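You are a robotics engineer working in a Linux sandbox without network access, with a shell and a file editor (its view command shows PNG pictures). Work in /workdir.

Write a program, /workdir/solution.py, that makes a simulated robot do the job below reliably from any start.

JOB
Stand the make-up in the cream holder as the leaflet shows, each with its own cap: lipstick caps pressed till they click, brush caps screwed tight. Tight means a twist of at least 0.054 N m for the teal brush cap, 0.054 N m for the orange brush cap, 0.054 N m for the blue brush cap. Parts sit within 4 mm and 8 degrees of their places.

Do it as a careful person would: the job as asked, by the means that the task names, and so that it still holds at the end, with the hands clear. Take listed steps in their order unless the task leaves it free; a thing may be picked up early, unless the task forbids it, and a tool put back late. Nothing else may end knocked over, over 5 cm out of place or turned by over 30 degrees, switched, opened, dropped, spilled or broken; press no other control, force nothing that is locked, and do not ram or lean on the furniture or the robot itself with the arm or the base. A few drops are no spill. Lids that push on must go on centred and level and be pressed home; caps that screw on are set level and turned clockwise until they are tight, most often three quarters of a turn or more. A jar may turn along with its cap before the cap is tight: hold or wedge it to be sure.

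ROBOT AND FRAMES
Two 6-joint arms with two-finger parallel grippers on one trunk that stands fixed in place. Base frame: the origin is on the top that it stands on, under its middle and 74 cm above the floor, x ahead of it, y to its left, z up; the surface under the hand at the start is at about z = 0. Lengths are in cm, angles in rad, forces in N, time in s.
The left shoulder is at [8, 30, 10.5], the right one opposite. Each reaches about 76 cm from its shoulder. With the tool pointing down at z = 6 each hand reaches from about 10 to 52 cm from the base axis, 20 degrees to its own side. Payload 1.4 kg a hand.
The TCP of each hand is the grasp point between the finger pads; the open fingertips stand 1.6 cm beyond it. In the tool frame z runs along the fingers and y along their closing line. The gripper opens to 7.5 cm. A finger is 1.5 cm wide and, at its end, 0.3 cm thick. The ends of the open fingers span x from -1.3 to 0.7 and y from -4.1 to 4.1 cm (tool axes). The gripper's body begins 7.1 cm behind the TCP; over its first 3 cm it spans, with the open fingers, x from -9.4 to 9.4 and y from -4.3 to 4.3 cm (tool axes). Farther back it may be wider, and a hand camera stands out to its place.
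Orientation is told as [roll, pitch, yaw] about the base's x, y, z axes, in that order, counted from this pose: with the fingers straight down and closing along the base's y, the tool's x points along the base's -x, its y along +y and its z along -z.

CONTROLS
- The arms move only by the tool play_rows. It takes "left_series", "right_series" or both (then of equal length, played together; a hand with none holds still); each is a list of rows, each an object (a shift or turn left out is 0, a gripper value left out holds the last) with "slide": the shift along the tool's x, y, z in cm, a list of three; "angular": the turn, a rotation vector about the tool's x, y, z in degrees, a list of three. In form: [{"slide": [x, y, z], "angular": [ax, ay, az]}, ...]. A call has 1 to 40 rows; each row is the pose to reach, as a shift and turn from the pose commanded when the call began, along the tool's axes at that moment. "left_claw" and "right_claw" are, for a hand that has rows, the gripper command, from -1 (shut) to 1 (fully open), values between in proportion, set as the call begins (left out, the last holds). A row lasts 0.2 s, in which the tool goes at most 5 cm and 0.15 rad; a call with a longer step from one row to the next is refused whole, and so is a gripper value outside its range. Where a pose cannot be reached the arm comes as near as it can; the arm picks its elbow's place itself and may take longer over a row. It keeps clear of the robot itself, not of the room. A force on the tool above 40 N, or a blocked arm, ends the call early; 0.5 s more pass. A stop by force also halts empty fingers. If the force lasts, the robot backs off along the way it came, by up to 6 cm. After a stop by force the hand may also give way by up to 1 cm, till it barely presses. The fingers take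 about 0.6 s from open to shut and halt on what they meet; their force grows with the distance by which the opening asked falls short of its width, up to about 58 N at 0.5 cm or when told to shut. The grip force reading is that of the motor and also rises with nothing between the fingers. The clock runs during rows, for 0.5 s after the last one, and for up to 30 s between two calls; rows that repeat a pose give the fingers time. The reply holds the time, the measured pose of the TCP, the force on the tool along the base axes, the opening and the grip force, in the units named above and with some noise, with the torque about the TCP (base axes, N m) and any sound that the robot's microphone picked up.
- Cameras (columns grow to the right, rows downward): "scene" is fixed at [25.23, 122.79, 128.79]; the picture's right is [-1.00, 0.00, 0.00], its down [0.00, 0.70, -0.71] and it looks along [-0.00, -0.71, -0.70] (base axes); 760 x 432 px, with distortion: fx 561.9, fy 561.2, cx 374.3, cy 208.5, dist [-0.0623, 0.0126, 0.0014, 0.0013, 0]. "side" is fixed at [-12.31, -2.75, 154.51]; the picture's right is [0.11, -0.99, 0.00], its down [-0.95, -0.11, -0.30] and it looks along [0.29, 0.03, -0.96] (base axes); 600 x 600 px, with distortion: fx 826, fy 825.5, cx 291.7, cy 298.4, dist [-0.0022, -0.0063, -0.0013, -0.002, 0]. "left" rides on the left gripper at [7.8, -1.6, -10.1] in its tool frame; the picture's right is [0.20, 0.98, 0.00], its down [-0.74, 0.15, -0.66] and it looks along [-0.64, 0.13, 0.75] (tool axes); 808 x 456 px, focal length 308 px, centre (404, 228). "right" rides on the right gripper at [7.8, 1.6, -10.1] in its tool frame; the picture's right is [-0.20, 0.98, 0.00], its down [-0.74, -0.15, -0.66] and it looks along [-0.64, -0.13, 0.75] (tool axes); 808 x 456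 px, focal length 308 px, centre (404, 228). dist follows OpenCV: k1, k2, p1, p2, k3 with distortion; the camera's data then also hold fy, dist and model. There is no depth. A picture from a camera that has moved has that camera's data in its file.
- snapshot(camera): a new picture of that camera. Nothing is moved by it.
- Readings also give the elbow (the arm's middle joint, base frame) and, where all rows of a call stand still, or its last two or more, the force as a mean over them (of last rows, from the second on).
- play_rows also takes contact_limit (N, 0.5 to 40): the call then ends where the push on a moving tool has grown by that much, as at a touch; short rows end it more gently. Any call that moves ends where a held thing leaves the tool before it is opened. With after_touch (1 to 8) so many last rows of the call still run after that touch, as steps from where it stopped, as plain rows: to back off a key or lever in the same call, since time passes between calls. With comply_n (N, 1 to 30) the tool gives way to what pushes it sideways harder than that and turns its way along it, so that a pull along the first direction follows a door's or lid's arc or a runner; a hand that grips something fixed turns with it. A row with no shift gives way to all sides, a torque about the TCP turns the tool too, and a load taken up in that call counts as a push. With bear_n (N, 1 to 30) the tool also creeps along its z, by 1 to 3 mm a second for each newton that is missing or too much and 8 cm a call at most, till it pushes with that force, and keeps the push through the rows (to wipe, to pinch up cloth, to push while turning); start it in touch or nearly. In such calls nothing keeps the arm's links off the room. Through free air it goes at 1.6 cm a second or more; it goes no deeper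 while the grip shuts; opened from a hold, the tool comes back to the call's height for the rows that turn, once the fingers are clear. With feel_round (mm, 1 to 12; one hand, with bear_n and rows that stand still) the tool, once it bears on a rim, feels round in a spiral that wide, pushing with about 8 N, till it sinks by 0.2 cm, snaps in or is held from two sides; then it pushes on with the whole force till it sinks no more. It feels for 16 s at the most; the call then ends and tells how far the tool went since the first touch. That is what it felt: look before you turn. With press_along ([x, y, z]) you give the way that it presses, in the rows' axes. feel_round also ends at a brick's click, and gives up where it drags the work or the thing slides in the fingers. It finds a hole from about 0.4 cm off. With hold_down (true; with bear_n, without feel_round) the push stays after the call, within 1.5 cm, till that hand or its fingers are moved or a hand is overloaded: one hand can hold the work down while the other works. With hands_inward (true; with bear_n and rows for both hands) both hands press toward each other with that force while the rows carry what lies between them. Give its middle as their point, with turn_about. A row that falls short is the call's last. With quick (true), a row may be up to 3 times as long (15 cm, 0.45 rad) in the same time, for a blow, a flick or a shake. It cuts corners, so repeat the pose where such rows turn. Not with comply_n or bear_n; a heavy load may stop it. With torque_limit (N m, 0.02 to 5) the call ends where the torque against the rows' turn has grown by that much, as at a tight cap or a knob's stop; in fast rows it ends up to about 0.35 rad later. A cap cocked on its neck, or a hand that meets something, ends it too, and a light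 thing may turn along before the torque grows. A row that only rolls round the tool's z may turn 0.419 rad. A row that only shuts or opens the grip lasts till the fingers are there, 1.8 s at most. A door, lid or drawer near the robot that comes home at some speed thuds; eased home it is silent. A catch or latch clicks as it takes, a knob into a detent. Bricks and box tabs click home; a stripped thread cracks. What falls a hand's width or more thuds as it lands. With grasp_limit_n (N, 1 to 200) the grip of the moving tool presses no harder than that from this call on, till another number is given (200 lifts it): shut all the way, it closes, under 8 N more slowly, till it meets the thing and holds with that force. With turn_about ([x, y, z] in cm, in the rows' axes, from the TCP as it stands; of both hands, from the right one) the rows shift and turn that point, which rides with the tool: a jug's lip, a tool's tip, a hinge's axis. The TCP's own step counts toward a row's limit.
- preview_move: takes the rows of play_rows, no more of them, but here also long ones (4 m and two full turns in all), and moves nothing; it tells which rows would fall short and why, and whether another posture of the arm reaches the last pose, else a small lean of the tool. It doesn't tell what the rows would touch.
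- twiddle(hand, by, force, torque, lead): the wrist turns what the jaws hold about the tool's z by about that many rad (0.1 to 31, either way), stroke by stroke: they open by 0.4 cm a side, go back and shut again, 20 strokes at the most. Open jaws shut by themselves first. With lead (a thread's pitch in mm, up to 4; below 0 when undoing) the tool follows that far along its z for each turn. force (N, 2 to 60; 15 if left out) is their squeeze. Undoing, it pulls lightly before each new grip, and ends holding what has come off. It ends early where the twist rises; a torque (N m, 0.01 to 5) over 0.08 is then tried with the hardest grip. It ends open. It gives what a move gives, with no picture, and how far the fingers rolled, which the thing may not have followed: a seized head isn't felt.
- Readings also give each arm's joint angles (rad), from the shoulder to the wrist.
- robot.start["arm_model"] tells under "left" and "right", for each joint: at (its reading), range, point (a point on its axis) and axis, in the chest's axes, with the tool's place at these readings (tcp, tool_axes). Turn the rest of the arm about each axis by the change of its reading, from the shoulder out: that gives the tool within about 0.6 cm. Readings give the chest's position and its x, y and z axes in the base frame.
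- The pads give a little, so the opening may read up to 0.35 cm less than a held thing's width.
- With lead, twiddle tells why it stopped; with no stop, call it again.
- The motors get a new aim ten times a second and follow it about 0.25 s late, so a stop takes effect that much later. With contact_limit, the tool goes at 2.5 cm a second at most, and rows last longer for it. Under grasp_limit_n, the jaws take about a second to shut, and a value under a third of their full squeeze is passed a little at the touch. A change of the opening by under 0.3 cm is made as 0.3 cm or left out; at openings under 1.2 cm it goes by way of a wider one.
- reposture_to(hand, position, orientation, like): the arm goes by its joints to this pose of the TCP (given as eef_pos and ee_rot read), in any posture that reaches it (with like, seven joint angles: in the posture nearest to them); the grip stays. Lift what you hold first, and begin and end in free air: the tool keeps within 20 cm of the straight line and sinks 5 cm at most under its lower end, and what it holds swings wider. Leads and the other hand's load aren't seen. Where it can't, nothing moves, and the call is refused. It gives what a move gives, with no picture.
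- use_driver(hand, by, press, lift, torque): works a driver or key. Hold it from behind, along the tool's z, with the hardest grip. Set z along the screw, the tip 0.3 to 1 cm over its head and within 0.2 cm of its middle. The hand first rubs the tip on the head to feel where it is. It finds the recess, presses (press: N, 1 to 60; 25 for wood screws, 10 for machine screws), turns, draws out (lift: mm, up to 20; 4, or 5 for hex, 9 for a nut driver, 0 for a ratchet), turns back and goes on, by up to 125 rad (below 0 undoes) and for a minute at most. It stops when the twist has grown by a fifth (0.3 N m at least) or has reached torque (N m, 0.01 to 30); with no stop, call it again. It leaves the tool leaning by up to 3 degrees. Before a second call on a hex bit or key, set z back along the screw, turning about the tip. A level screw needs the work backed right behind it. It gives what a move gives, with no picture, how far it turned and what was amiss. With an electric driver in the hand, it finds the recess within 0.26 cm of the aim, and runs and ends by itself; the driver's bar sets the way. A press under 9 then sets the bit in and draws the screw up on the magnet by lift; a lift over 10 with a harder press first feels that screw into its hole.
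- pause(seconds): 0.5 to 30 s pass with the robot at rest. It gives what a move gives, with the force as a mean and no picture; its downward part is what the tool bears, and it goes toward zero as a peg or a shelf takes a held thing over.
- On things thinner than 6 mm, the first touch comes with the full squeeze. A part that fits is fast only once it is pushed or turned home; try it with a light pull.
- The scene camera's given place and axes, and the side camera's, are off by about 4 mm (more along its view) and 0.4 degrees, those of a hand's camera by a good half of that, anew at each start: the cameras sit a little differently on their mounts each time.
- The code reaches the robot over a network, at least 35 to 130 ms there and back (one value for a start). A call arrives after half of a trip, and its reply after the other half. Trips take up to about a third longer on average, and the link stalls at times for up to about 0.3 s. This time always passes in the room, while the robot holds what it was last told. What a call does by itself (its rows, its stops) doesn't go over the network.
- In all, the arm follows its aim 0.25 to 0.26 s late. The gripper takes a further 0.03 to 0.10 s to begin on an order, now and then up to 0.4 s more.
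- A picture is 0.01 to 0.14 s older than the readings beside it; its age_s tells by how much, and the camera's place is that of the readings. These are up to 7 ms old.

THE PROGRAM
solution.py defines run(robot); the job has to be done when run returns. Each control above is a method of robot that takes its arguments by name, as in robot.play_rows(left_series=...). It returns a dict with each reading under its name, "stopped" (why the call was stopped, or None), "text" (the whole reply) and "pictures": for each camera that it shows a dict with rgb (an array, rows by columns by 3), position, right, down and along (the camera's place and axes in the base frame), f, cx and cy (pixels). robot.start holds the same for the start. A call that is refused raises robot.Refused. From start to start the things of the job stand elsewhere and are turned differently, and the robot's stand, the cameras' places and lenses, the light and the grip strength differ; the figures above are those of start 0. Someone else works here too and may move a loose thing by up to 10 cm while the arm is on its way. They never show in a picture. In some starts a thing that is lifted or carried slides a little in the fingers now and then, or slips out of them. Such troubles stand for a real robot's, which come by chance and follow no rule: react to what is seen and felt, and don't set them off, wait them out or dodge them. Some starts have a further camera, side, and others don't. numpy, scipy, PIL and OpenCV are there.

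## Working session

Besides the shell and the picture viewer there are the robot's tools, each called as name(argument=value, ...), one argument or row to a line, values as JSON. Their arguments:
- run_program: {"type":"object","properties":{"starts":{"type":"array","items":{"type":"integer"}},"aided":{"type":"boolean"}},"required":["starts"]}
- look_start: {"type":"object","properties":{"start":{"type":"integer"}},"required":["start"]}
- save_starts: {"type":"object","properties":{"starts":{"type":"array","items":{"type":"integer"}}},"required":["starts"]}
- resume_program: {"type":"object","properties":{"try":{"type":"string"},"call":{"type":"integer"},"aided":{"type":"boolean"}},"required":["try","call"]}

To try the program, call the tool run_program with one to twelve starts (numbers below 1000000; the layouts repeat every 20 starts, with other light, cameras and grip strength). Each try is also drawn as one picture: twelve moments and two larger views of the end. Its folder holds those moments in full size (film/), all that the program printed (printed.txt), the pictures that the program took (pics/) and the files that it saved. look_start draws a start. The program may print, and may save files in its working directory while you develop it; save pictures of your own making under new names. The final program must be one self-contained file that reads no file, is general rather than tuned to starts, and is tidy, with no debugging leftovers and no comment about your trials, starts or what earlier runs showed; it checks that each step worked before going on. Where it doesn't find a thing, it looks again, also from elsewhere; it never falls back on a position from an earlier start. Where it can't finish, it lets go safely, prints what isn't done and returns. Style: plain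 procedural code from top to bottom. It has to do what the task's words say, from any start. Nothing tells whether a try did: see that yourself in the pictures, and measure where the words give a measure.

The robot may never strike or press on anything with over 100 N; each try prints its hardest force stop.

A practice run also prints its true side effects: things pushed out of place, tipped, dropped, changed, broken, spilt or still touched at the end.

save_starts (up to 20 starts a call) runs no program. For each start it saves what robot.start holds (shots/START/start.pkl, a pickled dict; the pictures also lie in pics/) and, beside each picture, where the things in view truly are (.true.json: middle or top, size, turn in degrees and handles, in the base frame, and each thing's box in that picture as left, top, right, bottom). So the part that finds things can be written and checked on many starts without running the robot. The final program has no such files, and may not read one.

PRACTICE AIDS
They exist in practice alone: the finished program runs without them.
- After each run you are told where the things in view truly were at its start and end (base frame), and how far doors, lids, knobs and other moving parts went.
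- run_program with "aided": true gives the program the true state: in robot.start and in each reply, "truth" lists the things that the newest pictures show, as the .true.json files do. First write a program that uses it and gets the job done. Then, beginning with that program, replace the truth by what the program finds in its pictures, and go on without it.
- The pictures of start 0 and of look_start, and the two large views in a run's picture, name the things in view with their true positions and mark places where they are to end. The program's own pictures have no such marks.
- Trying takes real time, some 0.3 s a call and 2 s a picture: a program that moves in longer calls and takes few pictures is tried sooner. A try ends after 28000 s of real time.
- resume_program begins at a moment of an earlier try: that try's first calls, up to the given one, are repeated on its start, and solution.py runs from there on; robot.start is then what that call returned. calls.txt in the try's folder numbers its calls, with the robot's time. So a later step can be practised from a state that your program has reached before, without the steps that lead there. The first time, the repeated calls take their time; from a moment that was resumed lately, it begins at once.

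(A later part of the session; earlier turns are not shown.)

```bash
cd /workdir && cat src/2_see.py
```

```text
# ---------------------------------------------------------------- pictures

def develop(picture):
    """A picture with the colour cast taken out against the grey gripper, and its lens."""
    rgb = picture['rgb'].astype(np.float32)
    grey = rgb[400:450, 260:550].mean((0, 1))
    rgb *= grey.mean() / grey * 70 / max(np.median(rgb), 20)
    return SimpleNamespace(rgb=rgb, smooth=cv2.GaussianBlur(rgb, (0, 0), 0.8), maps={},
                           focus=picture['f'], centre=np.array([picture['cx'], picture['cy']]) - 0.5)


def chroma(rgb, colour):
    """The pixels' tints as complex numbers, turned so that a colour's hue lies on the real axis."""
    red, green, blue = np.moveaxis(np.log(np.maximum(rgb, 0) + 6), -1, 0)
    tint = 0.866 * (red - green) + 1j * ((red + green) / 2 - blue)
    return tint * np.exp(-0.5j * DEG * sum(COLOURS[colour][:2]))


def likeness(rgb, colour):
    """How strongly pixels show a colour."""
    level = np.log(np.maximum(rgb, 0) + 6)
    if colour == 'pale':
        return level.min(-1) / 2
    if colour == 'dark':
        return -level.mean(-1)
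    low, high, saturation = COLOURS[colour]
    tint = chroma(rgb, colour)
    inside = (high - low) / 2 - abs(np.angle(tint)) / DEG
    return abs(tint) / saturation * np.clip(0.5 + inside / 8, 0, 1)


def colour_map(view, colour):
    if colour not in view.maps:
        view.maps[colour] = likeness(view.smooth, colour).astype(np.float32)
    return view.maps[colour]


def sample(image, pixels):
    at = pixels.astype(np.float32)
    return cv2.remap(image, at[..., 0], at[..., 1], cv2.INTER_LINEAR, borderMode=cv2.BORDER_REPLICATE)


def project(view, points):
    """Pixels of points given in the camera's frame."""
    return view.focus * points[..., :2] / np.maximum(points[..., 2:], 0.5) + view.centre


def in_frame(view, pixels, margin=5):
    return ((pixels > margin) & (pixels < np.array(view.rgb.shape[1::-1]) - 1 - margin)).all(-1)


def draw(view, T, rows):
    """Pixels of outline rows whose frame is T from the camera, and inward normals in the picture."""
    pixels = project(view, apply(T, rows[:, :3]))
    tangent = unit(project(view, apply(T, rows[:, :3] + 0.01 * rows[:, 3:6])) - pixels)
    inward = project(view, apply(T, rows[:, :3] + 0.01 * rows[:, 6:])) - pixels
    normal = tangent[:, ::-1] * [1, -1]
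    return pixels, normal * np.where((normal * inward).sum(1) < 0, -1, 1)[:, None]


def screens(hand):
    """All convex bodies that may hide something from this hand's camera, in the camera's frame."""
    to_camera = inverse(camera(hand))
    bodies = []
    for other in HANDS:
        for corners in finger_bodies(job.arms[other].opening):
            faces = hull(apply(to_camera @ where(other), corners))
            bodies.append((other, faces - [0, 0, 0, 0.09 if other == hand else 1.0]))
    for thing in known():
        back = inverse(to_camera @ where(thing.name))
        bodies += [(thing.name, part.faces @ back) for part in thing.parts]
    return bodies


def visible(view, thing, T, bodies):
    """The outline rows and colours that the camera sees of a thing at T, and their share of all."""
    eye = inverse(T)[:3, 3]
    rows, colours = outline(thing, eye)
    keep = ~np.any([behind(part.faces, eye, rows[:, :3]) for part in thing.parts], 0)
    whole, points = keep.sum(), apply(T, rows[:, :3])
    keep &= (points[:, 2] > 3) & (points[:, 2] < 45) & in_frame(view, project(view, points))
    for name, faces in bodies:
        if name != thing.name:
            keep[keep] = ~behind(faces, np.zeros(3), points[keep])
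    return rows[keep], colours[keep], keep.sum() / max(whole, 1)


def snap(view, pixels, normals, colours, reach):
    """The shift in the picture that lays an outline best on its colours, and how well (0 to 1)."""
    steps = np.arange(-reach, reach + 1, 1.0 + (reach > 16))
    shifts = np.stack(np.meshgrid(steps, steps), -1).reshape(-1, 2)
    total, count = np.zeros(len(shifts)), 0
    for colour in set(colours) - {None}:
        own = colours == colour
        at, step = shifts[:, None] + pixels[own], 1.5 * normals[own]
        rise = sample(colour_map(view, colour), at + step) - sample(colour_map(view, colour), at - step)
        total += np.tanh(rise / 0.25).clip(-0.3).sum(1)
        count += own.sum()
    score = total / max(count, 1)
    best = np.argmax(score - 0.06 * (shifts ** 2).sum(1) / reach ** 2)
    return shifts[best], score[best]


def find_edges(view, pixels, normals, colours, reach):
    """For each outline pixel, the edge nearby along its normal, and whether there is one."""
    steps = np.arange(-reach - 2, reach + 2.1, 0.5)
    line = pixels[:, None] + steps[:, None] * normals[:, None]
    aside = (normals[:, ::-1] * [1, -1])[:, None]
    profile = sum(sample(view.rgb, line + k * aside) for k in (-1, 0, 1)) / 3
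    change = profile[:, 4:] - profile[:, :-4]
    grey = change.mean(-1, keepdims=True)
    slope = np.sqrt((grey ** 2)[..., 0] + 2 * ((change - grey) ** 2).sum(-1))
    middle = slope[:, 2:-2]
    valid = (middle >= slope[:, 1:-3]) & (middle > slope[:, 3:-1]) & (middle > 5)
    worth = np.sqrt(middle) * np.exp(-0.7 * (steps[4:-4] / reach) ** 2)
    for colour in set(colours) - {None}:
        own = colours == colour
        shown = likeness(profile[own], colour)
        rise = shown[:, 8:] - shown[:, :-8]
        if colour in COLOURS:
            shown = chroma(profile[own], colour).real / COLOURS[colour][2]
            rise = np.maximum(rise, 0.7 * (shown[:, 8:] - shown[:, :-8]))
        valid[own] &= rise > 0.07
        worth[own] *= np.sqrt(rise.clip(0, 0.5))
    peak = np.argmax(worth * valid, 1)
    index = np.arange(len(peak))
    around = slope[index[:, None], peak[:, None] + np.arange(5)]
    weight = np.maximum(around - np.maximum(around[:, :1], around[:, -1:]).clip(None, 0.9 * around[:, 2:3]), 0)
    offset = steps[4:-4][peak] + weight @ np.linspace(-1, 1, 5) / (weight.sum(1) + 1e-9)
    return pixels + offset[:, None] * normals, valid[index, peak]


def sensitivity(view, frame, points, slots, state):
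    """How the pixels of points move with each number of the estimate."""
    pixels = project(view, apply(frame(state), points))
    columns = []
    for slot in slots:
        nudged = state.copy()
        nudged[slot] += 1e-4
        columns.append((project(view, apply(frame(nudged), points)) - pixels) / 1e-4)
    return np.stack(columns, -1)


def fit(view, frame, rows, colours, slots, shift, reaches):
    """Update the estimate so that an outline, in a frame that depends on it, lies on the edges.

    Tells the share of the outline that matches, and how far the estimate had to give (in sigmas).
    """
    before, spread = job.state[slots], job.cover[np.ix_(slots, slots)]
    prior = np.linalg.inv(spread)
    state = job.state.copy()
    for reach in reaches:
        pixels, normals = draw(view, frame(state), rows)
        edges, found = find_edges(view, pixels + shift, normals, colours, reach)
        miss = ((edges - pixels) * normals).sum(1)
        doubt = (miss - normals @ shift) / (0.15 * reach ** 1.5)
        weight = found / (1 + doubt ** 2) / (1 + len(miss) / 150) / EDGE_NOISE ** 2
        J = (sensitivity(view, frame, rows[:, :3], slots, state) * normals[..., None]).sum(1)
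        weighted = (J - weight @ J / (weight.sum() + EDGE_BIAS ** -2)).T * weight
        information = prior + weighted @ J
        state[slots] += np.linalg.solve(information, prior @ (before - state[slots]) + weighted @ miss)
        shift = np.zeros(2)
    change, gain = state[slots] - before, job.cover[:, slots] @ prior
    job.state = job.state + gain @ change
    job.cover = job.cover - gain @ (spread - np.linalg.inv(information)) @ gain.T
    job.cover = (job.cover + job.cover.T) / 2
    return np.mean(found & (abs(miss) < 1.0)), np.sqrt(change @ prior @ change)


def remember():
    return job.state.copy(), job.cover.copy(), [(thing.parent, thing.anchor) for thing in job.things.values()]


def recall(memory):
    job.state, job.cover = memory[0].copy(), memory[1].copy()
    for thing, (parent, anchor) in zip(job.things.values(), memory[2]):
        thing.parent, thing.anchor = parent, anchor


def take_picture(hand):
    """A new picture. The joints' offsets may have drifted with the way gone since the last one."""
    arm = job.arms[hand]
    way = abs(arm.angles - arm.seen_at)
    loosen(arm.slot, DEG * (0.03 + 0.08 * np.tanh(way / 0.01) + 0.35 * np.tanh(np.linalg.norm(way))))
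    arm.seen_at = arm.angles
    view = develop(job.robot.snapshot(camera=hand)['pictures'][hand])
    view.hand = hand
    return view


def fit_mount(hand, view):
    """Find how the camera sits on its mount from the outline of the fingers."""
    arm = job.arms[hand]
    rows = finger_outline(arm.opening)
    before, results = remember(), []
    for reaches in ((12, 8, 5, 3, 2, 2), (22, 16, 12, 8, 5, 3, 2, 2), (6, 4, 3, 2, 2)):
        recall(before)
        match, _ = fit(view, lambda state: inverse(mount(hand, state)), rows,
                       np.full(len(rows), 'dark', object), arm.mount_slot, np.zeros(2), reaches)
        results.append((match, remember()))
    match, best = max(results, key=lambda result: result[0])
    recall(best)
    return match


def fit_thing(view, thing, bodies, reaches=(4, 3, 2, 2, 2)):
    """Fit a thing near its expected pose. Tells its match (None if out of sight) and the surprise."""
    def frame(state):
        return inverse(camera(view.hand, state)) @ where(thing.name, state)

    rows, colours, share = visible(view, thing, frame(job.state), bodies)
    if share < 0.25 or len(rows) < 20:
        return None, 0.0
    family = chain(thing.name)
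    slots = [job.things[name].slot for name in family[:-1]]
    if family[-1] != view.hand:
        slots += [np.r_[arm.slot, arm.foot_slot] for name, arm in job.arms.items() if name in (view.hand, family[-1])]
    slots = np.concatenate(slots)
    J = sensitivity(view, frame, rows[:, :3].mean(0), slots, job.state)
    doubt = np.sqrt(np.trace(J @ job.cover[np.ix_(slots, slots)] @ J.T))
    shift, score = snap(view, *draw(view, frame(job.state), rows), colours, int(min(5 + 3 * doubt, 30)))
    if score < 0.2:
        return 0.0, 0.0
    return fit(view, frame, rows, colours, slots, shift, reaches)


def holder_guesses(view):
    """Poses of the holder at which its gold rims agree with the picture."""
    step, corner = 0.25, np.array([5.0, -40.0])
    grid = np.stack(np.meshgrid(np.arange(220), np.arange(320), indexing='ij'), -1) * step + corner
    pixels = project(view, apply(inverse(camera(view.hand)), np.dstack([grid, 0 * grid[..., 0] + HOLDER_TOP])))
    gold = sample(colour_map(view, 'gold').clip(0, 0.9), pixels) * in_frame(view, pixels, 0)
    gold = cv2.morphologyEx(gold.astype(np.float32), cv2.MORPH_TOPHAT, np.ones((5, 5)))
    rims = np.vstack([line[:, :3] + 0.15 * line[:, 6:] for _, line in job.things['holder'].marks])
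    guesses = []
    for yaw in np.arange(0, 360, 5) * DEG:
        kernel = np.zeros((81, 81), np.float32)
        np.add.at(kernel, tuple((apply(pose(turn=yaw * UP), rims)[:, :2].T / step + 40.5).astype(int)), 1)
        kernel = cv2.GaussianBlur(kernel, (0, 0), 1.6) - cv2.GaussianBlur(kernel, (0, 0), 5)
        score = cv2.filter2D(gold, -1, kernel, borderType=cv2.BORDER_CONSTANT)
        guesses.append((score.max(), yaw, grid.reshape(-1, 2)[score.argmax()]))
    peaks = [guess for i, guess in enumerate(guesses) if guess[0] >= max(guesses[i - 1][0], guesses[i - 71][0])]
    return [pose([*at, 0], yaw * UP) for _, yaw, at in sorted(peaks, key=lambda guess: -guess[0])[:4]]


def standing_guesses(view, thing, floor):
    """Poses on a floor at which a thing would show its colours, with none of them beside it."""
    grid = np.stack(np.meshgrid(np.arange(10, job.far, 0.3), np.arange(-54, 54, 0.3), [floor], indexing='ij'), -1)[:, :, 0]
    eye = camera(view.hand)
    aside = unit(np.cross(grid - eye[:3, 3], UP))

    def shown(colour, points):
        pixels = project(view, apply(inverse(eye), points))
        return sample(colour_map(view, colour).clip(0, 0.7), pixels) * in_frame(view, pixels, 0)

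    score = 0
    for part in thing.parts:
        if part.colour in COLOURS:
            middle = grid + (part.low + part.high) / 2 * UP
            inside = sum(shown(part.colour, grid + z * UP + k * part.half * aside)
                         for z in np.linspace(part.low, part.high, 4) for k in (-0.5, 0.5)) / 8
            score = score + np.sqrt(inside) - sum(
                shown(part.colour, middle + k * (1.3 * part.half + 0.5) * aside) for k in (-1, 1)) / 2
    score = cv2.GaussianBlur(score.astype(np.float32), (0, 0), 1)
    peaks = (score == cv2.dilate(score, np.ones((9, 9)))) & (score > max(0.35, 0.6 * score.max()))
    yaws = np.arange(4) * np.pi / 8 if thing.kind == 'bottle' else [0]
    return [pose(at, yaw * UP) for at in grid[peaks][np.argsort(-score[peaks])[:4]] for yaw in yaws]


def filled(view, T, rows, colours):
    """Whether each colour of an outline shows just inside it."""
    pixels, normals = draw(view, T, rows)
    return all(np.percentile(sample(colour_map(view, colour), (pixels + 2 * normals)[None, colours == colour]), 70) > 0.2
               for colour in set(colours) & set(COLOURS))


def search(view, thing):
    """Look for a loose thing all over a picture. Where it isn't found, nothing changes."""
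    before, results = remember(), [(0.0, 0.0, remember())]
    bodies = [body for body in screens(view.hand) if thing.name not in chain(body[0])]
    if thing.kind == 'holder':
        guesses, sigma, reaches = holder_guesses(view), [2, 2, 0.02], (10, 8, 6, 4, 3, 2, 2)
    else:
        floor = RACK_TOP if thing.kind == 'brush' else TRAY_FLOOR
        guesses, sigma, reaches = standing_guesses(view, thing, floor), [0.5, 0.5, 0.1], (5, 4, 3, 2, 2)
    last = where(thing.name)[:2, 3] if thing.sightings > 1 else None
    for guess in guesses:
        if last is not None and np.hypot(*(guess[:2, 3] - last)) > 14:
            continue
        if last is None and thing.kind != 'holder':
            if (guess[1, 3] - where('holder')[1, 3]) * job.arms[thing.hand].side < 0:
                continue
        recall(before)
        put(thing, 'base', guess, sigma + [0.002, 0.002, 0.2 if thing.kind in ('holder', 'bottle') else 0.002])
        match, surprise = fit_thing(view, thing, bodies, reaches)
        T = inverse(camera(view.hand)) @ where(thing.name)
        rows, colours, share = visible(view, thing, T, bodies)
        if match and match > 0.6 and share > 0.7 and filled(view, T, rows, colours):
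            results.append((match * (1 + share) - 0.02 * surprise, match, remember()))
    _, thing.match, best = max(results, key=lambda result: result[0])
    recall(best)
    return bool(thing.match)


def follow(view, thing):
    """Fit a known thing; if that fails, allow that it has shifted. Keeps its match in the thing."""
    before, results = remember(), []
    bodies = screens(view.hand)
    for freedom in (0, 1):
        recall(before)
        loosen(thing.slot, freedom * play_of(thing), pivot_of(thing))
        thing.match, surprise = fit_thing(view, thing, bodies, (6,) * freedom + (4, 3, 2, 2, 2))
        if thing.match is None or (thing.match > 0.62 and surprise < 4.5):
            return
        results.append((thing.match - 0.04 * max(surprise - 4.5, 0) - 0.08 * freedom, remember()))
    thing.match, best = max(results, key=lambda result: result[0])
    if thing.match < 0.42:
        thing.match, best = 0.0, before
    recall(best)


def fit_grip(view, thing, grip):
    """Find afresh how a thing sits in the fingers, trying several distances from the camera."""
    before, results = remember(), []
    sight = unit(apply(grip, thing.pinch * UP) - mount(view.hand)[:3, 3]) * [1, 0, 1]
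    for depth in (0, -0.25, 0.25, -0.5, 0.5):
        recall(before)
        put(thing, view.hand, pose(depth * sight) @ grip, [0.25, 0.06, 0.25, DEG, 1.5 * DEG, DEG])
        match, surprise = fit_thing(view, thing, screens(view.hand))
        results.append(((match or 0) - 0.05 * abs(depth) - 0.01 * surprise, match or 0, remember()))
    _, thing.match, best = max(results, key=lambda result: result[0])
    recall(best)


def play_of(thing):
    """How a thing may shift unnoticed: in the fingers, on the table or in its seat."""
    if thing.parent in HANDS:
        return np.array([0.1, 0.05, 0.5, 0.04, 0.1, 0.02])
    if thing.parent == 'base':
        return np.array([0.6, 0.6, 0.01, 0, 0, 0.1 * (thing.kind in ('holder', 'bottle'))])
    return np.array([0.1, 0.1, 0.5, 0.05, 0.05, 0.02])


def look(hand, wanted=()):
    """Take a picture and fit all things to it. Loose things that aren't in their places, and
    wanted ones that aren't known yet, are searched for."""
    view = take_picture(hand)
    eye = camera(hand)[:3, 3]
    for thing in sorted(known(), key=lambda thing: (thing.kind != 'holder',
                                                    np.linalg.norm(where(thing.name)[:3, 3] - eye))):
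        loosen(thing.slot, 0.02 * play_of(thing), pivot_of(thing))
        follow(view, thing)
        if thing.match == 0 and thing.parent == 'base' and search(view, thing):
            print(f'The {thing.name} has been moved.')
        thing.sightings += bool(thing.match)
    for thing in wanted:
        if not thing.parent:
            thing.sightings += search(view, thing)
    return view
```

```bash
cd /workdir && cat src/3_move.py
```

```text
# ---------------------------------------------------------------- planning

def bearing(hand, point):
    away = point[:2] - job.arms[hand].points[0, :2]
    return np.arctan2(away[1], away[0])


def heading_of(tool):
    return np.arctan2(-tool[0, 1], tool[1, 1])


def tool_at(point, heading, tilt):
    """The tool with its fingertips round a point, leaning by tilt so that they point along heading."""
    return pose(point, heading * UP) @ pose(turn=(np.pi - tilt) * Y_AXIS) @ pose(-PINCH)


def posture(hand, tool):
    """The joint readings that truly put the tool there, and the room left to the joints' limits."""
    arm = job.arms[hand]
    angles = arm.zero.copy()
    ahead = bearing(hand, tool[:3, 3])
    angles[[0, 5]] = np.array([ahead, wrapped(heading_of(tool) - ahead)]) * arm.axes[[0, 5], 2]
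    angles = solve(hand, inverse(foot(hand, job.state)) @ tool, angles)
    if angles is None:
        return arm.angles, -1.0
    angles = angles - job.state[arm.slot]
    return angles, min((angles - arm.limits[:, 0]).min(), (arm.limits[:, 1] - angles).min())


def within_reach(hand, tool):
    """The tool's pose, leaned outward as far as the wrist needs it."""
    axis, lean = pose(turn=bearing(hand, tool[:3, 3]) * UP)[:3, 1], 0.0
    while lean < 40 * DEG:
        leaned = moved(tool, np.r_[0, 0, 0, -lean * axis])
        room = posture(hand, leaned)[1]
        if room > 1.0 * DEG:
            return leaned
        lean += np.clip(0.8 * (2 * DEG - room), DEG, 6 * DEG)
    raise Trouble('a pose is out of reach')


def gripper(hand, opening):
    """Corners and faces of the convex pieces of a gripper with its camera."""
    box = np.array([[x, y, z] for x in (-2.4, 2.4) for y in (-2.4, 2.4) for z in (0.3, -3)])
    pieces = finger_bodies(opening) + [apply(job.arms[hand].mount, box)]
    return np.vstack(pieces), [hull(piece) for piece in pieces]


def clutter(*but):
    """Points on the upper edges of all things, but for the named ones."""
    return np.vstack([apply(where(thing.name), part.skin) for thing in known() for part in thing.parts
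                      if thing.name not in but and chain(thing.name)[-1] == 'base'] + [[[0, 0, -9]]])


def clearance(tool, body, points):
    """How far the gripper keeps from these points and from what stands behind and beside the trays."""
    corners, pieces = body
    x, y, z = apply(tool, corners).T
    local = apply(inverse(tool), points)
    return min(min(outside(faces, local).min() for faces in pieces), z.min(),
               (job.far + 5 + 0.3 * z - x).min(), np.maximum(job.wide - y, z - 8.5).min())


def awkwardness(hand, tools, body, points):
    """The cost of taking the tool through these poses; the first one is the lowest."""
    room = min(posture(hand, tool)[1] for tool in tools)
    gap = min(clearance(tool, body, points) for tool in tools)
    turn = wrapped(heading_of(tools[0]) - bearing(hand, tools[0][:3, 3]))
    return (max(6 - room / DEG, 0) ** 2 / 20 + 20 * (room < 0) + max(1.2 - gap, 0) ** 2 * 3 + 10 * (gap < 0.15)
            + 0.4 * turn ** 2)


def headings(hand, thing, T):
    """The headings from which the fingers can hold a thing that stands at T."""
    ahead = bearing(hand, T[:3, 3])
    if thing.kind == 'bottle':
        return ahead + wrapped(yaw_of(T) - ahead, np.pi / 2) + np.pi / 2 * np.arange(-1, 2)
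    return ahead + np.arange(-90, 91, 15) * DEG


# ---------------------------------------------------------------- moving

def play(hand, readings, **options):
    """Play rows that lead to these readings of the tool's pose."""
    arm = job.arms[hand]
    steps = [difference(np.eye(4), inverse(arm.read) @ reading) for reading in readings]
    rows = [{'slide': step[:3].tolist(), 'angular': (step[3:] / DEG).tolist()} for step in steps]
    if 'opening' in options:
        options[hand + '_claw'] = float(np.clip(options.pop('opening') / 3.75 - 1, -1, 1))
    reply = job.robot.play_rows(**{hand + '_series': rows}, **options)
    take_reading(reply)
    arm.sent = arm.read if reply['stopped'] else arm.sent @ pose(steps[-1][:3], steps[-1][3:])
    job.clicked |= any(sound in reply.get('heard', '') for sound in ('snap', 'click'))
    return reply['stopped']


def play_through(hand, readings, **options):
    """Go through these readings in rows of a length that the robot takes."""
    rows = []
    for before, after in zip([job.arms[hand].read] + readings, readings):
        way = difference(before, after)
        count = int(max(np.linalg.norm(way[:3]) / 4.5, np.linalg.norm(way[3:]) / 0.13)) + 1
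        rows += [moved(before, way * (k + 1) / count) for k in range(count)]
    for first in range(0, len(rows), 38):
        stopped = play(hand, rows[first:first + 38] + rows[first:first + 38][-1:], **options)
        if stopped:
            raise Trouble(stopped.split(';')[0])


def reading_for(hand, tool):
    return forward(hand, posture(hand, tool)[0])[0]


def glide(hand, *tools, pace=3.0, **options):
    """Take the tool in straight lines through these poses."""
    readings, start = [], where(hand)
    for tool in tools:
        way = difference(start, tool)
        count = int(max(np.linalg.norm(way[:3]) / pace, np.linalg.norm(way[3:]) / 0.11) * 1.3) + 1
        for share in np.arange(1, count + 1) / count:
            eased = share - np.sin(2 * np.pi * share) / 25
            readings.append(reading_for(hand, within_reach(hand, moved(start, eased * way))))
        start = tool
    play_through(hand, readings, **options)


def settle(hand, tool):
    """Come to rest at a pose nearby. A dying wiggle of all joints takes out their friction."""
    angles = posture(hand, tool)[0] - job.arms[hand].slack
    wiggle = np.array([0.7, 1, -1, 1, 1, 1]) * DEG
    sizes = (0, 0.5, -0.45, 0.4, -0.35, 0.3, -0.25, 0.2, -0.15, 0.1, -0.05, 0)
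    play_through(hand, [forward(hand, angles + size * wiggle)[0] for size in sizes])


def set_opening(hand, opening, **options):
    play(hand, [job.arms[hand].read] * 2, opening=opening, **options)


def held(hand):
    return next((thing for thing in known() if thing.parent == hand), None)


def travel(hand, tool, **options):
    """Go up, over all that stands near the way, and down to a pose."""
    start, thing = where(hand), held(hand)
    hang = 2.0
    if thing:
        hang = max(hang, start[2, 3] - apply(where(thing.name), thing.low * UP)[2])
    line = np.linspace(start[:2, 3], tool[:2, 3], 20)
    points = clutter()
    near = np.linalg.norm(points[:, None, :2] - line, axis=2).min(1) < 9
    height = max(points[near, 2].max(initial=RACK_TOP) + 1.8 + hang, tool[2, 3])
    stops = [raised(start, max(height - start[2, 3], 0)), raised(tool, height - tool[2, 3]), tool]
    glide(hand, *stops, **options)
```

```bash
cd /workdir && cat src/4_job.py
```

```text
# ---------------------------------------------------------------- finding the things

def viewpoint(hand, x, y, z=16.0, turn=0.0):
    point = np.array([x, y, z])
    return within_reach(hand, tool_at(point, bearing(hand, point) + turn, 0))


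def park(hand):
    travel(hand, viewpoint(hand, 24, 30 * job.arms[hand].side, 15), opening=7.5)


def work_with(hand):
    """One hand works at a time, while the other waits at its side."""
    if job.working not in (None, hand):
        park(job.working)
    job.working = hand


def survey(hand):
    """Find the holder, which also tells the arm's offsets, and then the things on this hand's side."""
    work_with(hand)
    side, holder = job.arms[hand].side, job.things['holder']
    holder.parent, holder.sightings = None, 0
    for x, y in ((29, 9), (36, 8), (23, 4), (31, 0), (39, -2), (25, -6), (33, 16)):
        glide(hand, viewpoint(hand, x, y * side, 17))
        look(hand, [holder])
        if holder.match == 0:
            holder.parent, holder.sightings = None, 0
        if holder.sightings > 1:
            break
    else:
        raise Trouble('the holder was not found')
    own = [thing for thing in job.things.values() if thing.hand == hand and thing is not holder]
    middle = where('holder')[1, 3] + 20 * side
    for x, y in ((37, 0), (32, 3), (27, 0), (23, -3), (41, -4), (30, -7), (36, 8), (25, 8), (21, 3), (33, -2)):
        glide(hand, viewpoint(hand, x, middle + y * side, 16))
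        look(hand, own)
        for thing in own:
            if thing.match == 0 and thing.sightings < 2:
                thing.parent, thing.sightings = None, 0
        if all(thing.sightings > 1 for thing in own):
            break


def find_again(hand, thing):
    """Look for a thing round the place where it was last."""
    x, y = where(thing.name)[:2, 3]
    floor = RACK_TOP if thing.kind == 'brush' else TRAY_FLOOR
    put(thing, 'base', pose([x, y, floor]), [0.5, 0.5, 0.1, 0.002, 0.002, 0.002])
    glide(hand, raised(where(hand), max(14 - where(hand)[2, 3], 0)), opening=7.5)
    for dx, dy in ((0, 0), (-5, 4), (-5, -4), (4, -6), (4, 6)):
        glide(hand, viewpoint(hand, min(x + dx, job.far - 4), y + dy, 14))
        thing.parent = None
        view = look(hand)
        thing.parent = 'base'
        if search(view, thing):
            return
    thing.parent = None


# ---------------------------------------------------------------- choosing grips

def seat_of(thing):
    """What a thing belongs in or on, and its pose in that frame."""
    if thing.kind in ('bottle', 'lipstick'):
        return 'holder', pose([*(BOTTLES | LIPSTICKS)[thing.colour], SOCKET_FLOOR])
    owner = job.things[thing.colour + (' lipstick' if thing.kind == 'lid' else ' bottle')]
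    return owner.name, pose((owner.parts[0].high + thing.stand_off) * UP)


def entry_of(thing):
    """The height over its seat at which a thing's lower end meets the top of what takes it."""
    owner, seat = seat_of(thing)
    return job.things[owner].parts[-1].high - seat[2, 3] - thing.low


def gap_of(thing, state=None):
    """How high a thing is over its seat."""
    owner, seat = seat_of(thing)
    return (inverse(where(owner, state) @ seat) @ where(thing.name, state))[2, 3]


def seated(thing, heading, height=0.0):
    """The pose of a thing at some height over its seat."""
    owner, seat = seat_of(thing)
    T = where(owner) @ seat
    if thing.kind == 'bottle':
        heading += wrapped(yaw_of(T) - heading, np.pi / 2)
    return pose(T[:3, 3] + height * UP, heading * UP)


def best_placing(hand, thing, grip):
    """The cost and the heading of the handiest way to seat a thing whose pose in the tool is grip."""
    body, points = gripper(hand, thing.width + 1.2), clutter(thing.name, seat_of(thing)[0], 'holder')
    heights = (0, entry_of(thing) + 1)
    return min((awkwardness(hand, [seated(thing, heading, height) @ inverse(grip) for height in heights], body, points),
                heading) for heading in headings(hand, thing, seated(thing, 0)))


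def best_grasp(hand, thing):
    """The heading and tilt that suit both the picking and the seating of a thing."""
    T, body, points = where(thing.name), gripper(hand, thing.width + 1.8), clutter(thing.name)
    point, heights = apply(T, thing.pinch * UP), (0, 1.5 - thing.low)
    options = []
    for tilt in np.arange(4, 41, 4) * DEG:
        cost, heading = min((awkwardness(hand, [tool_at(point + height * UP, heading, tilt) for height in heights],
                                         body, points), heading) for heading in headings(hand, thing, T))
        cost += best_placing(hand, thing, inverse(tool_at(thing.pinch * UP, 0, tilt)))[0] + 3 * tilt ** 2
        options.append((cost, heading, tilt))
        if cost > min(options)[0] + 0.3 and min(options)[0] < 1:
            break
    note('grasp', thing.name, np.round(np.array(min(options)) / [1, DEG, DEG], 1))
    return min(options)[1:]


def best_stroke(hand, cap):
    """The worth, the tilt and the first and last heading of the best clockwise stroke on a cap."""
    point = apply(seated(cap, 0), cap.pinch * UP)
    body, points = gripper(hand, cap.width + 1.4), clutter(cap.name, seat_of(cap)[0], 'holder')
    options = [(-9.0, 0.0, 0.0, 0.0)]
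    for tilt in np.arange(0, 33, 4) * DEG:
        free = []
        for heading in bearing(hand, point) + np.arange(90, -91, -10) * DEG:
            tool = tool_at(point, heading, tilt)
            fine = posture(hand, tool)[1] > 3 * DEG and clearance(tool, body, points) > 0.6
            free = (free + [heading])[-13:] if fine else []
            if free:
                turn = abs(wrapped((free[0] + heading) / 2 - bearing(hand, point)))
                options.append((free[0] - heading - 2 * tilt - 0.05 * turn, tilt, free[0], heading))
    return max(options)


# ---------------------------------------------------------------- the steps

def steer(hand, aim, point, within):
    """Look and correct till a point of the tool is within some cm of where aim() wants it."""
    for attempt in range(7):
        look(hand)
        tool, target = where(hand), aim()
        error = apply(target, point) - apply(tool, point)
        turn = np.linalg.norm(difference(tool, target)[3:])
        note('steer', error.round(2), round(turn / DEG, 1))
        if np.hypot(*error[:2]) < within * (1 + attempt / 5) and abs(error[2]) < 0.35 and turn < 2 * DEG:
            return
        if np.hypot(*error[:2]) > 2.5 or turn > 25 * DEG:
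            raise Trouble('the goal has moved')
        settle(hand, target)


def gripping(hand, thing):
    return abs(job.arms[hand].opening - thing.width) < 0.45


def pick(hand, thing):
    """Take a standing thing by its upper part and lift it."""
    def aim(height):
        T = where(thing.name)
        turn = wrapped(yaw_of(T) - heading, np.pi / 2) if thing.kind == 'bottle' else 0
        return within_reach(hand, tool_at(apply(T, thing.pinch * UP) + height * UP, heading + turn, tilt))

    above = thing.high - thing.pinch + 1.3
    for _ in range(4):
        planned = where(thing.name)
        heading, tilt = best_grasp(hand, thing)
        travel(hand, aim(max(above + 1.5, 10.5 - planned[2, 3] - thing.pinch)), opening=thing.width + 1.8,
               grasp_limit_n=20)
        look(hand)
        if not thing.match:
            raise Trouble('it is not where it was')
        change = difference(planned, where(thing.name))
        if np.hypot(*change[:2]) < 1.2 and abs(change[5]) < 0.2:
            break
    glide(hand, aim(above), pace=1)
    steer(hand, lambda: aim(above), PINCH, 0.3)
    glide(hand, aim(0), pace=1, contact_limit=12)
    steer(hand, lambda: aim(0), PINCH, 0.16)
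    T = inverse(where(hand)) @ where(thing.name)
    thing.home = where(thing.name)
    set_opening(hand, 0)
    note('grip', felt(hand))
    if not gripping(hand, thing):
        raise Trouble('the grip missed')
    grip = pose(T[:3, 3] * [1, 0, 1], np.arctan2(T[0, 2], T[2, 2]) * Y_AXIS)
    fit_grip(take_picture(hand), thing, grip)
    note('regrip', thing.match, difference(grip, inverse(where(hand)) @ where(thing.name))[:3].round(2))
    glide(hand, raised(where(hand), 1.5 - thing.low), pace=1)
    look(hand)


def insert(hand, thing):
    """Carry a thing to its seat and lower it. Where it catches on the rim, lift it and aim anew."""
    def aim(height, aside=0.0):
        return seated(thing, heading, height) @ pose(aside * X_AXIS) @ inverse(where(thing.name)) @ where(hand)

    entry = entry_of(thing)
    for _ in range(4):
        planned = seated(thing, 0)
        heading = best_placing(hand, thing, inverse(where(hand)) @ where(thing.name))[1]
        travel(hand, aim(entry + 3.5))
        look(hand)
        if not gripping(hand, thing):
            raise Trouble('it has left the fingers')
        change = difference(planned, seated(thing, 0))
        if np.hypot(*change[:2]) < 1.2 and abs(change[5]) < 0.2:
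            break
    for aside in (0, 0, 0.2, -0.2, 0.35, -0.35):
        tip = apply(inverse(where(hand)) @ where(thing.name), thing.low * UP)
        glide(hand, aim(entry + 0.8, aside), pace=1)
        steer(hand, lambda: aim(entry + 0.8, aside), tip, 0.08)
        for _ in range(8):
            height = max(gap_of(thing) - 1.6, -0.7)
            glide(hand, aim(height, aside), pace=0.4)
            look(hand)
            note('lowered', round(height, 2), offs(thing), felt(hand))
            if height < -0.3 or gap_of(thing) > height + 0.6:
                break
        if gap_of(thing) < 0.45:
            return
        if abs(gap_of(thing) - entry) < 0.5:
            loosen(thing.slot, 0.5 * play_of(thing), thing.pinch)
            observe(lambda state: gap_of(thing, state), entry - 0.1, 0.1)
            look(hand)
            note('touch', offs(thing))
    raise Trouble('it does not go into its place')


def press(hand):
    """Push straight down, harder and harder, till a click is heard; then take the push off."""
    arm = job.arms[hand]
    set_opening(hand, 0, grasp_limit_n=40)
    start, sent = arm.read, arm.sent
    down = start[:3, :3] @ -where(hand)[2, :3]
    force = np.zeros(3)
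    for _ in range(14):
        if job.clicked or force[2] > 31:
            break
        target = pose(arm.read[:3, 3] - start[:3, 3] + 0.8 * down + 0.1 * force * [1, 1, 0]) @ start
        if play(hand, [moved(arm.read, difference(arm.read, target) / 2)] + [target] * 3):
            break
        force = np.array(job.reply.get(hand + '_mean force', job.reply[hand + '_wrist_force']))
        note('press', force, (arm.read[:3, 3] - start[:3, 3]).round(2), job.clicked)
    way = difference(arm.read, arm.read @ inverse(arm.sent) @ sent)
    play_through(hand, [moved(arm.read, way * share) for share in np.linspace(0.1, 1, 10)])
    note('eased', felt(hand))
    if not job.clicked:
        raise Trouble('it did not click')


def let_go(hand, thing):
    """Open the fingers, rise, and make sure that the thing stands in its seat."""
    owner, seat = seat_of(thing)
    set_opening(hand, thing.width + 1.4)
    put(thing, owner, seat, [0.05, 0.05, 0.3, 1.5 * DEG, 1.5 * DEG, 2 * DEG])
    glide(hand, raised(where(hand), thing.high - thing.pinch + 2), pace=1)
    look(hand)
    note('seated', thing.match, offs(thing))
    if not thing.match:
        glide(hand, raised(where(hand), 3))
        look(hand)
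    if not thing.match or gap_of(thing) > 0.6:
        raise Trouble('it is not in its seat')


def screw(cap):
    """Turn a cap clockwise, stroke by stroke, till the twist stops the hand at once after a new grip."""
    def aim(heading, height=0.0):
        return tool_at(apply(seated(cap, 0, height), cap.pinch * UP), heading, tilt)

    def arc(start, end, step, height):
        return [reading_for(hand, aim(heading, height))
                for heading in np.linspace(start, end, int(abs(end - start) / step) + 2)]

    strokes = {hand: best_stroke(hand, cap) for hand in HANDS}
    hand = max(HANDS, key=lambda hand: strokes[hand][0] + 0.5 * (hand == job.working))
    _, tilt, first, last = strokes[hand]
    note('stroke', hand, np.round(np.array(strokes[hand]) / DEG))
    if first - last < 25 * DEG:
        raise Trouble('there is no room to turn it')
    work_with(hand)
    above = cap.high - cap.pinch + 1.5
    travel(hand, within_reach(hand, aim(first, above + 1.5)), opening=cap.width + 1.4, grasp_limit_n=20)
    steer(hand, lambda: within_reach(hand, aim(first, above)), PINCH, 0.3)
    glide(hand, aim(first), pace=1, contact_limit=12)
    turned, tight = 0.0, False
    while not tight and turned < 6 * np.pi:
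        steer(hand, lambda: aim(first), PINCH, 0.2)
        set_opening(hand, 0)
        if not gripping(hand, cap):
            raise Trouble('the grip missed')
        start = heading_of(where(hand))
        stopped = play(hand, arc(start, last, 3.5 * DEG, -0.5)[:40], torque_limit=TWIST)
        stroke = wrapped(start - heading_of(where(hand)))
        turned += max(stroke, 15 * DEG)
        note('turned', round(stroke / DEG), round(turned / DEG), bool(stopped), felt(hand))
        tight = bool(stopped) and 'torque' in stopped and stroke < 20 * DEG
        set_opening(hand, cap.width + 1.4)
        put(cap, *seat_of(cap), [0.03, 0.03, 0.3, 0.01, 0.01, 0.01])
        if not tight:
            play_through(hand, arc(start - stroke, first, 6 * DEG, 0))
    glide(hand, raised(where(hand), above + 0.5), pace=1)
    look(hand)
    note('screwed', cap.match, offs(cap))
    if not tight or (cap.match and gap_of(cap) > -cap.stand_off / 2):
        raise Trouble('it is not screwed down')


def put_back(hand, thing):
    """Set a held thing down where it was taken."""
    def aim(height):
        return within_reach(hand, raised(thing.home, height) @ inverse(where(thing.name)) @ where(hand))

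    travel(hand, aim(1.5 - thing.low))
    steer(hand, lambda: aim(1.5 - thing.low), PINCH, 0.1)
    glide(hand, aim(-0.4), pace=0.5)
    set_opening(hand, thing.width + 1.8)
    put(thing, 'base', thing.home, [0.3, 0.3, 0.1, 0.002, 0.002, 0.1])
    glide(hand, raised(where(hand), thing.high - thing.pinch + 2), pace=1)


def fit_in(thing):
    """One try at bringing a thing to its seat, from whatever state it is in, and closing it."""
    hand = thing.hand
    if thing.parent != seat_of(thing)[0]:
        work_with(hand)
        if thing.parent == 'base':
            pick(hand, thing)
        job.clicked = False
        insert(hand, thing)
        if thing.kind == 'lid':
            press(hand)
        let_go(hand, thing)
    if thing.kind == 'brush':
        screw(thing)


def recover(thing):
    """After trouble, find out where the thing is."""
    hand = job.working
    if thing.parent == hand and gripping(hand, thing):
        return
    set_opening(hand, thing.width + 1.8)
    if thing.parent == seat_of(thing)[0]:
        glide(hand, raised(where(hand), max(14 - where(hand)[2, 3], 0)))
        look(hand)
        if thing.match:
            return
    find_again(hand, thing)


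def run(robot):
    set_up(robot)
    for hand in HANDS:
        fit_mount(hand, develop(robot.start['pictures'][hand]))
    for hand in HANDS[::-1]:
        survey(hand)
    points = clutter()
    job.far, job.wide = min(points[:, 0].max() + 1, 47), points[:, 1].max() + 4
    for kind in ('bottle', 'brush', 'lipstick', 'lid'):
        for thing in [thing for thing in job.things.values() if thing.kind == kind]:
            for attempt in range(4):
                if not thing.parent or not (kind in ('bottle', 'lipstick') or job.things[seat_of(thing)[0]].done):
                    break
                try:
                    fit_in(thing)
                    thing.done = True
                    break
                except Trouble as trouble:
                    print(f'{thing.name}: {trouble}')
                    note('TROUBLE', thing.name, trouble)
                    recover(thing)
            if thing.parent in HANDS:
                put_back(thing.parent, thing)
    park(job.working)
    undone = [thing.name for thing in job.things.values() if not thing.done and thing.kind != 'holder']
    print('Not done: ' + ', '.join(undone) if undone else 'All done.')
```

```bash
cd /workdir && cat dbg.py ed.py rp.py build.py off.py util.py
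```

```text
import pickle as _pickle, traceback as _tb, time as _time
np.set_printoptions(linewidth=220, suppress=True, precision=3)
_notes = []
def note(*a):
    _notes.append(f'[{len(getattr(job.robot,"log",[]))-1}] ' + ' '.join(str(x) for x in a))
class _Log:
    def __init__(s, robot):
        s.r = robot; s.start = robot.start; s.Refused = robot.Refused; s.log = [('start', {}, robot.start)]
    def __getattr__(s, n):
        def f(**k):
            o = getattr(s.r, n)(**k)
            c = dict(o)
            if c.get('pictures'): c['pictures'] = {h: dict(p, rgb=cv2.imencode('.png', p['rgb'])[1]) for h, p in c['pictures'].items()}
            s.log.append((n, k, c))
            if n != 'snapshot':
                extra = [l for l in o['text'].split('\n') if not l.startswith(('t:', 'left_', 'right_', 'chest', 'right joints', 'left joints', 'truth'))]
                if extra or o.get('stopped'): note('REPLY', n, o.get('stopped'), extra)
            return o
        return f
def felt(hand):
    r=job.reply; return f"F{r[hand+'_wrist_force']} M{r[hand+'_torque']} w{r[hand+'_gripper_width']} g{r[hand+'_gripper_force']}"
def offs(t):
    owner, seat = seat_of(t); T=inverse(where(owner)) @ where(t.name)
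    return f'{(T[:3,3]-seat[:3,3]).round(2)} lean {lean_of(T)/DEG:.1f}'
def true(*words):
    L=job.robot.log[-1][2].get('truth') or []
    if isinstance(L,dict): L=L.get('things',L)
    return ' | '.join(f"{t['name'][:12]} {t['centre']} y{t['yaw']} t{t['tilt']}" for t in L if any(w in t['name'] for w in words))
_look = look
def look(hand, wanted=()):
    T = where(hand); v = _look(hand, wanted); d = difference(T, where(hand))
    note('   look', hand[0], d[:3].round(2), (d[3:] / DEG).round(1), ' '.join(f'{t.name[:2]}{t.kind[:3]}:{t.match:.2f}' for t in known() if t.match is not None))
    if getattr(job, 'hook', None): job.hook(v)
    return v
_run = run
def run(robot):
    R = _Log(robot)
    try:
        _run(R)
    except Exception:
        print(_tb.format_exc()[-900:]); note(_tb.format_exc())
    finally:
        if type(robot).__name__ != 'Replay':
            _pickle.dump(R.log, open('log.pkl', 'wb')); open('notes.txt', 'w').write('\n'.join(_notes) + '\n')
def sub(f,a,b):
    s=open(f).read(); assert s.count(a)==1,(f,a,s.count(a)); open(f,'w').write(s.replace(a,b))
def between(f,a,b,new):
    s=open(f).read(); i=s.index(a); j=s.index(b,i+1) if b else len(s); open(f,'w').write(s[:i]+new+s[j:])
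M,S,V,J='src/1_model.py','src/2_see.py','src/3_move.py','src/4_job.py'
"""Replay a logged run offline: python rp.py RUN call call ... -> overlays in v/a.png"""
import sys,glob,pickle,importlib.util,cv2,numpy as np
from util import sheet
def logof(run):
    L=pickle.load(open(glob.glob(f'/workdir/runs/{run}*/log.pkl')[0],'rb'));return L
def dec(o):
    o=dict(o)
    if o.get('pictures'): o['pictures']={h:dict(p,rgb=cv2.imdecode(p['rgb'],1) if p['rgb'].ndim<3 else p['rgb']) for h,p in o['pictures'].items()}
    return o
class Done(BaseException): pass
class Replay:
    Refused=ValueError
    def __init__(s,L,last=1e9): s.L=L;s.i=0;s.start=L[0][2];s.last=last
    def __getattr__(s,n):
        def f(**k):
            s.i+=1
            if s.i>=len(s.L) or s.i>s.last: raise Done
            if s.L[s.i][0]!=n: print('diverged at',s.i,n,s.L[s.i][0]);raise Done
            return dec(s.L[s.i][2])
        return f
def module(path):
    sp=importlib.util.spec_from_file_location('sol',path);m=importlib.util.module_from_spec(sp);sp.loader.exec_module(m);return m
def overlay(m,view,g=1.7,s=2):
    o=cv2.resize(np.clip(view.rgb*g,0,255).astype('uint8'),None,fx=s,fy=s,interpolation=cv2.INTER_CUBIC)
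    B=m.screens(view.hand)
    for t in m.known():
        T=m.inverse(m.camera(view.hand))@m.where(t.name);rows,col,sh=m.visible(view,t,T,B)
        if len(rows)<3: continue
        px,n=m.draw(view,T,rows);e,f=m.find_edges(view,px,n,col,2)
        for u,ok in zip(px,f&(abs(((e-px)*n).sum(1))<1)):
            cv2.circle(o,tuple((((u+.5)*s-.5)*8).round().astype(int)),6,(0,255,0) if ok else (255,0,0),-1,cv2.LINE_AA,3)
    return o
if __name__=='__main__':
    run=sys.argv[1];want=[int(a) for a in sys.argv[2:] if a.isdigit()];full='full' in sys.argv
    m=module('solution.py' if 'new' in sys.argv else glob.glob(f'runs/{run}*/solution.py')[0]);R=Replay(logof(run),max(want));ims=[]
    def hook(v):
        if R.i in want:
            o=overlay(m,v,s=1.15) if full else overlay(m,v,s=2)[:620,500:1120].copy()
            cv2.putText(o,str(R.i),(5,25),0,.8,(255,255,0),2);ims.append(o)
    m.job.hook=hook
    try: m.run(R)
    except Done: pass
    if 'notes' in sys.argv: print('\n'.join(m._notes))
    sheet(ims,2 if full else 3,'v/a.png')
import glob,sys
core=''.join(open(f).read() for f in sorted(glob.glob('/workdir/src/[0-9]_*.py')))
open('/workdir/core.py','w').write(core)
extra=''.join(open(f).read() for f in sys.argv[1:])
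open('/workdir/solution.py','w').write(core+extra)
from util import *
import core; from core import *
np.set_printoptions(linewidth=220,suppress=True,precision=3)
NAMES={'holder':'cream make-up holder','teal bottle':'teal nail varnish','blue bottle':'blue nail varnish','orange bottle':'orange lip gloss'}
class Fake:
    def __init__(s,start): s.start=start
    def snapshot(s,camera): return s.next
def overlay(view,g=1.7,s=2):
    o=cv2.resize(np.clip(view.rgb*g,0,255).astype('uint8'),None,fx=s,fy=s,interpolation=cv2.INTER_CUBIC)
    B=screens(view.hand)
    for t in known():
        T=inverse(camera(view.hand))@where(t.name);rows,col,sh=visible(view,t,T,B)
        if len(rows)<3: continue
        px,n=draw(view,T,rows);e,f=find_edges(view,px,n,col,2)
        for u,ok in zip(px,f&(abs(((e-px)*n).sum(1))<1)):
            cv2.circle(o,tuple((((u+.5)*s-.5)*8).round().astype(int)),6,(0,255,0) if ok else (255,0,0),-1,cv2.LINE_AA,3)
    return o
def seed(th):
    for n,t in job.things.items():
        k=th.get(NAMES.get(n,n))
        if k is None: continue
        z={'holder':0,'brush':5}.get(t.kind,.4);sq=t.kind in('holder','bottle')
        put(t,'base',pose([*k['centre'][:2],z],np.radians(k['yaw'])*UP),[.03,.03,.01,.001,.001,.005 if sq else .001])
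import json,glob,pickle,os,cv2,numpy as np
def truth(i):
    th={}
    for f in glob.glob(f'/workdir/shots/{i}/pics/*.true.json'):
        for t in json.load(open(f))['things']: th[t['name']]=t
    return th
def start(i): return pickle.load(open(f'/workdir/shots/{i}/start.pkl','rb'))
def proj(p,X):
    X=np.atleast_2d(X)-p['position']
    x=X@p['right']/(X@p['along']); y=X@p['down']/(X@p['along'])
    if 'dist' in p:
        k1,k2,p1,p2,k3=p['dist']; r=x*x+y*y; g=1+k1*r+k2*r*r+k3*r**3
        x,y=x*g+2*p1*x*y+p2*(r+2*x*x), y*g+p1*(r+2*y*y)+2*p2*x*y
    return np.stack([p['cx']+p['f']*x,p['cy']+p.get('fy',p['f'])*y],-1)
def ortho(p,z,x0=5,x1=70,y0=-50,y1=45,s=6):
    xs=np.arange(x1,x0,-1/s); ys=np.arange(y1,y0,-1/s)
    X,Y=np.meshgrid(xs,ys,indexing='ij')
    uv=proj(p,np.stack([X.ravel(),Y.ravel(),np.full(X.size,z)],-1)).reshape(*X.shape,2).astype('float32')
    return cv2.remap(p['rgb'],uv[...,0],uv[...,1],cv2.INTER_CUBIC)
def sheet(ims,n,fn,rgb=True):
    H=max(i.shape[0] for i in ims);W=max(i.shape[1] for i in ims)
    ims=[np.pad(i,((0,H-i.shape[0]),(0,W-i.shape[1]),(0,0))) for i in ims]
    while len(ims)%n: ims.append(np.zeros_like(ims[0]))
    o=np.vstack([np.hstack(ims[k:k+n]) for k in range(0,len(ims),n)])
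    cv2.imwrite(fn,o[...,::-1] if rgb else o)
def load(run): return pickle.load(open(glob.glob(f'/workdir/runs/{run}*/log.pkl')[0],'rb'))
def pics(L): return [(k['camera'],list(o['pictures'].values())[0]) for n,k,o in L if n=='snapshot']
def crop(im,x,y,w,h,s,g=1.6):
    return cv2.resize(np.clip(im[max(y,0):y+h,max(x,0):x+w]*float(g),0,255).astype('uint8'),None,fx=s,fy=s,interpolation=cv2.INTER_CUBIC)
```

```bash
cd /workdir && ls runs | tail -8; ls runs/013_start7 | head -20; grep -n "TROUBLE\|seated\|turned\|screwed\|stroke" runs/013_start7/notes.txt | cut -c1-200 | head -80
```

```text
008_start4
009_start4
010_start4
011_start4
012_start4
013_start0
013_start19
013_start7
calls.txt
film
film.png
log.pkl
notes.txt
pics
printed.txt
solution.py
39:[60] seated 0.8247422680412371 [-0.01 -0.02  0.02] lean 0.8
63:[87] seated 0.9223300970873787 [-0.01 -0.01 -0.02] lean 0.9
89:[116] seated 0.6744186046511628 [ 0.03 -0.   -0.03] lean 0.2
115:[146] seated 0.0 [ 0.  0. -0.] lean 0.0
117:[148] TROUBLE teal brush cap it is not in its seat
145:[187] seated 0.0 [ 0. -0.  0.] lean 0.0
147:[189] TROUBLE blue brush cap it is not in its seat
154:[201] TROUBLE blue brush cap it is not where it was
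183:[240] seated 0.5370370370370371 [-0.03 -0.   -0.46] lean 0.9
184:[240] stroke right [120.   0. 106. -14.]
191:[248] turned 120 120 False F[1.1, 0.5, 2.8] M[-0.06, 0.0, 0.0] w1.79 g18.1
196:[255] turned 120 240 False F[3.3, 2.7, 3.7] M[-0.08, -0.01, -0.03] w1.76 g17.0
201:[262] turned 120 360 False F[1.4, 0.0, 2.3] M[0.06, -0.02, 0.04] w1.79 g18.0
206:[269] turned 119 479 False F[0.7, -0.1, 2.1] M[-0.06, 0.0, 0.0] w1.76 g17.8
212:[276] turned 66 545 True F[-0.9, -0.4, -0.1] M[0.03, -0.01, -0.01] w1.76 g17.7
218:[283] turned 13 560 True F[0.2, 1.3, 2.3] M[0.03, 0.0, 0.01] w1.76 g17.4
220:[286] screwed 0.7058823529411765 [-0.01 -0.01 -0.45] lean 0.2
242:[312] seated 0.9080459770114943 [ 0.   -0.01  0.22] lean 0.3
266:[339] seated 0.7195121951219512 [ 0.02 -0.01  0.22] lean 0.1
290:[366] seated 0.7126436781609196 [ 0.   -0.01  0.23] lean 0.8
318:[398] seated 0.8412698412698413 [-0.02 -0.   -0.35] lean 1.8
349:[432] seated 0.78125 [-0.01  0.01 -0.28] lean 0.6
382:[468] seated 0.828125 [-0.01  0.02 -0.25] lean 0.7
```

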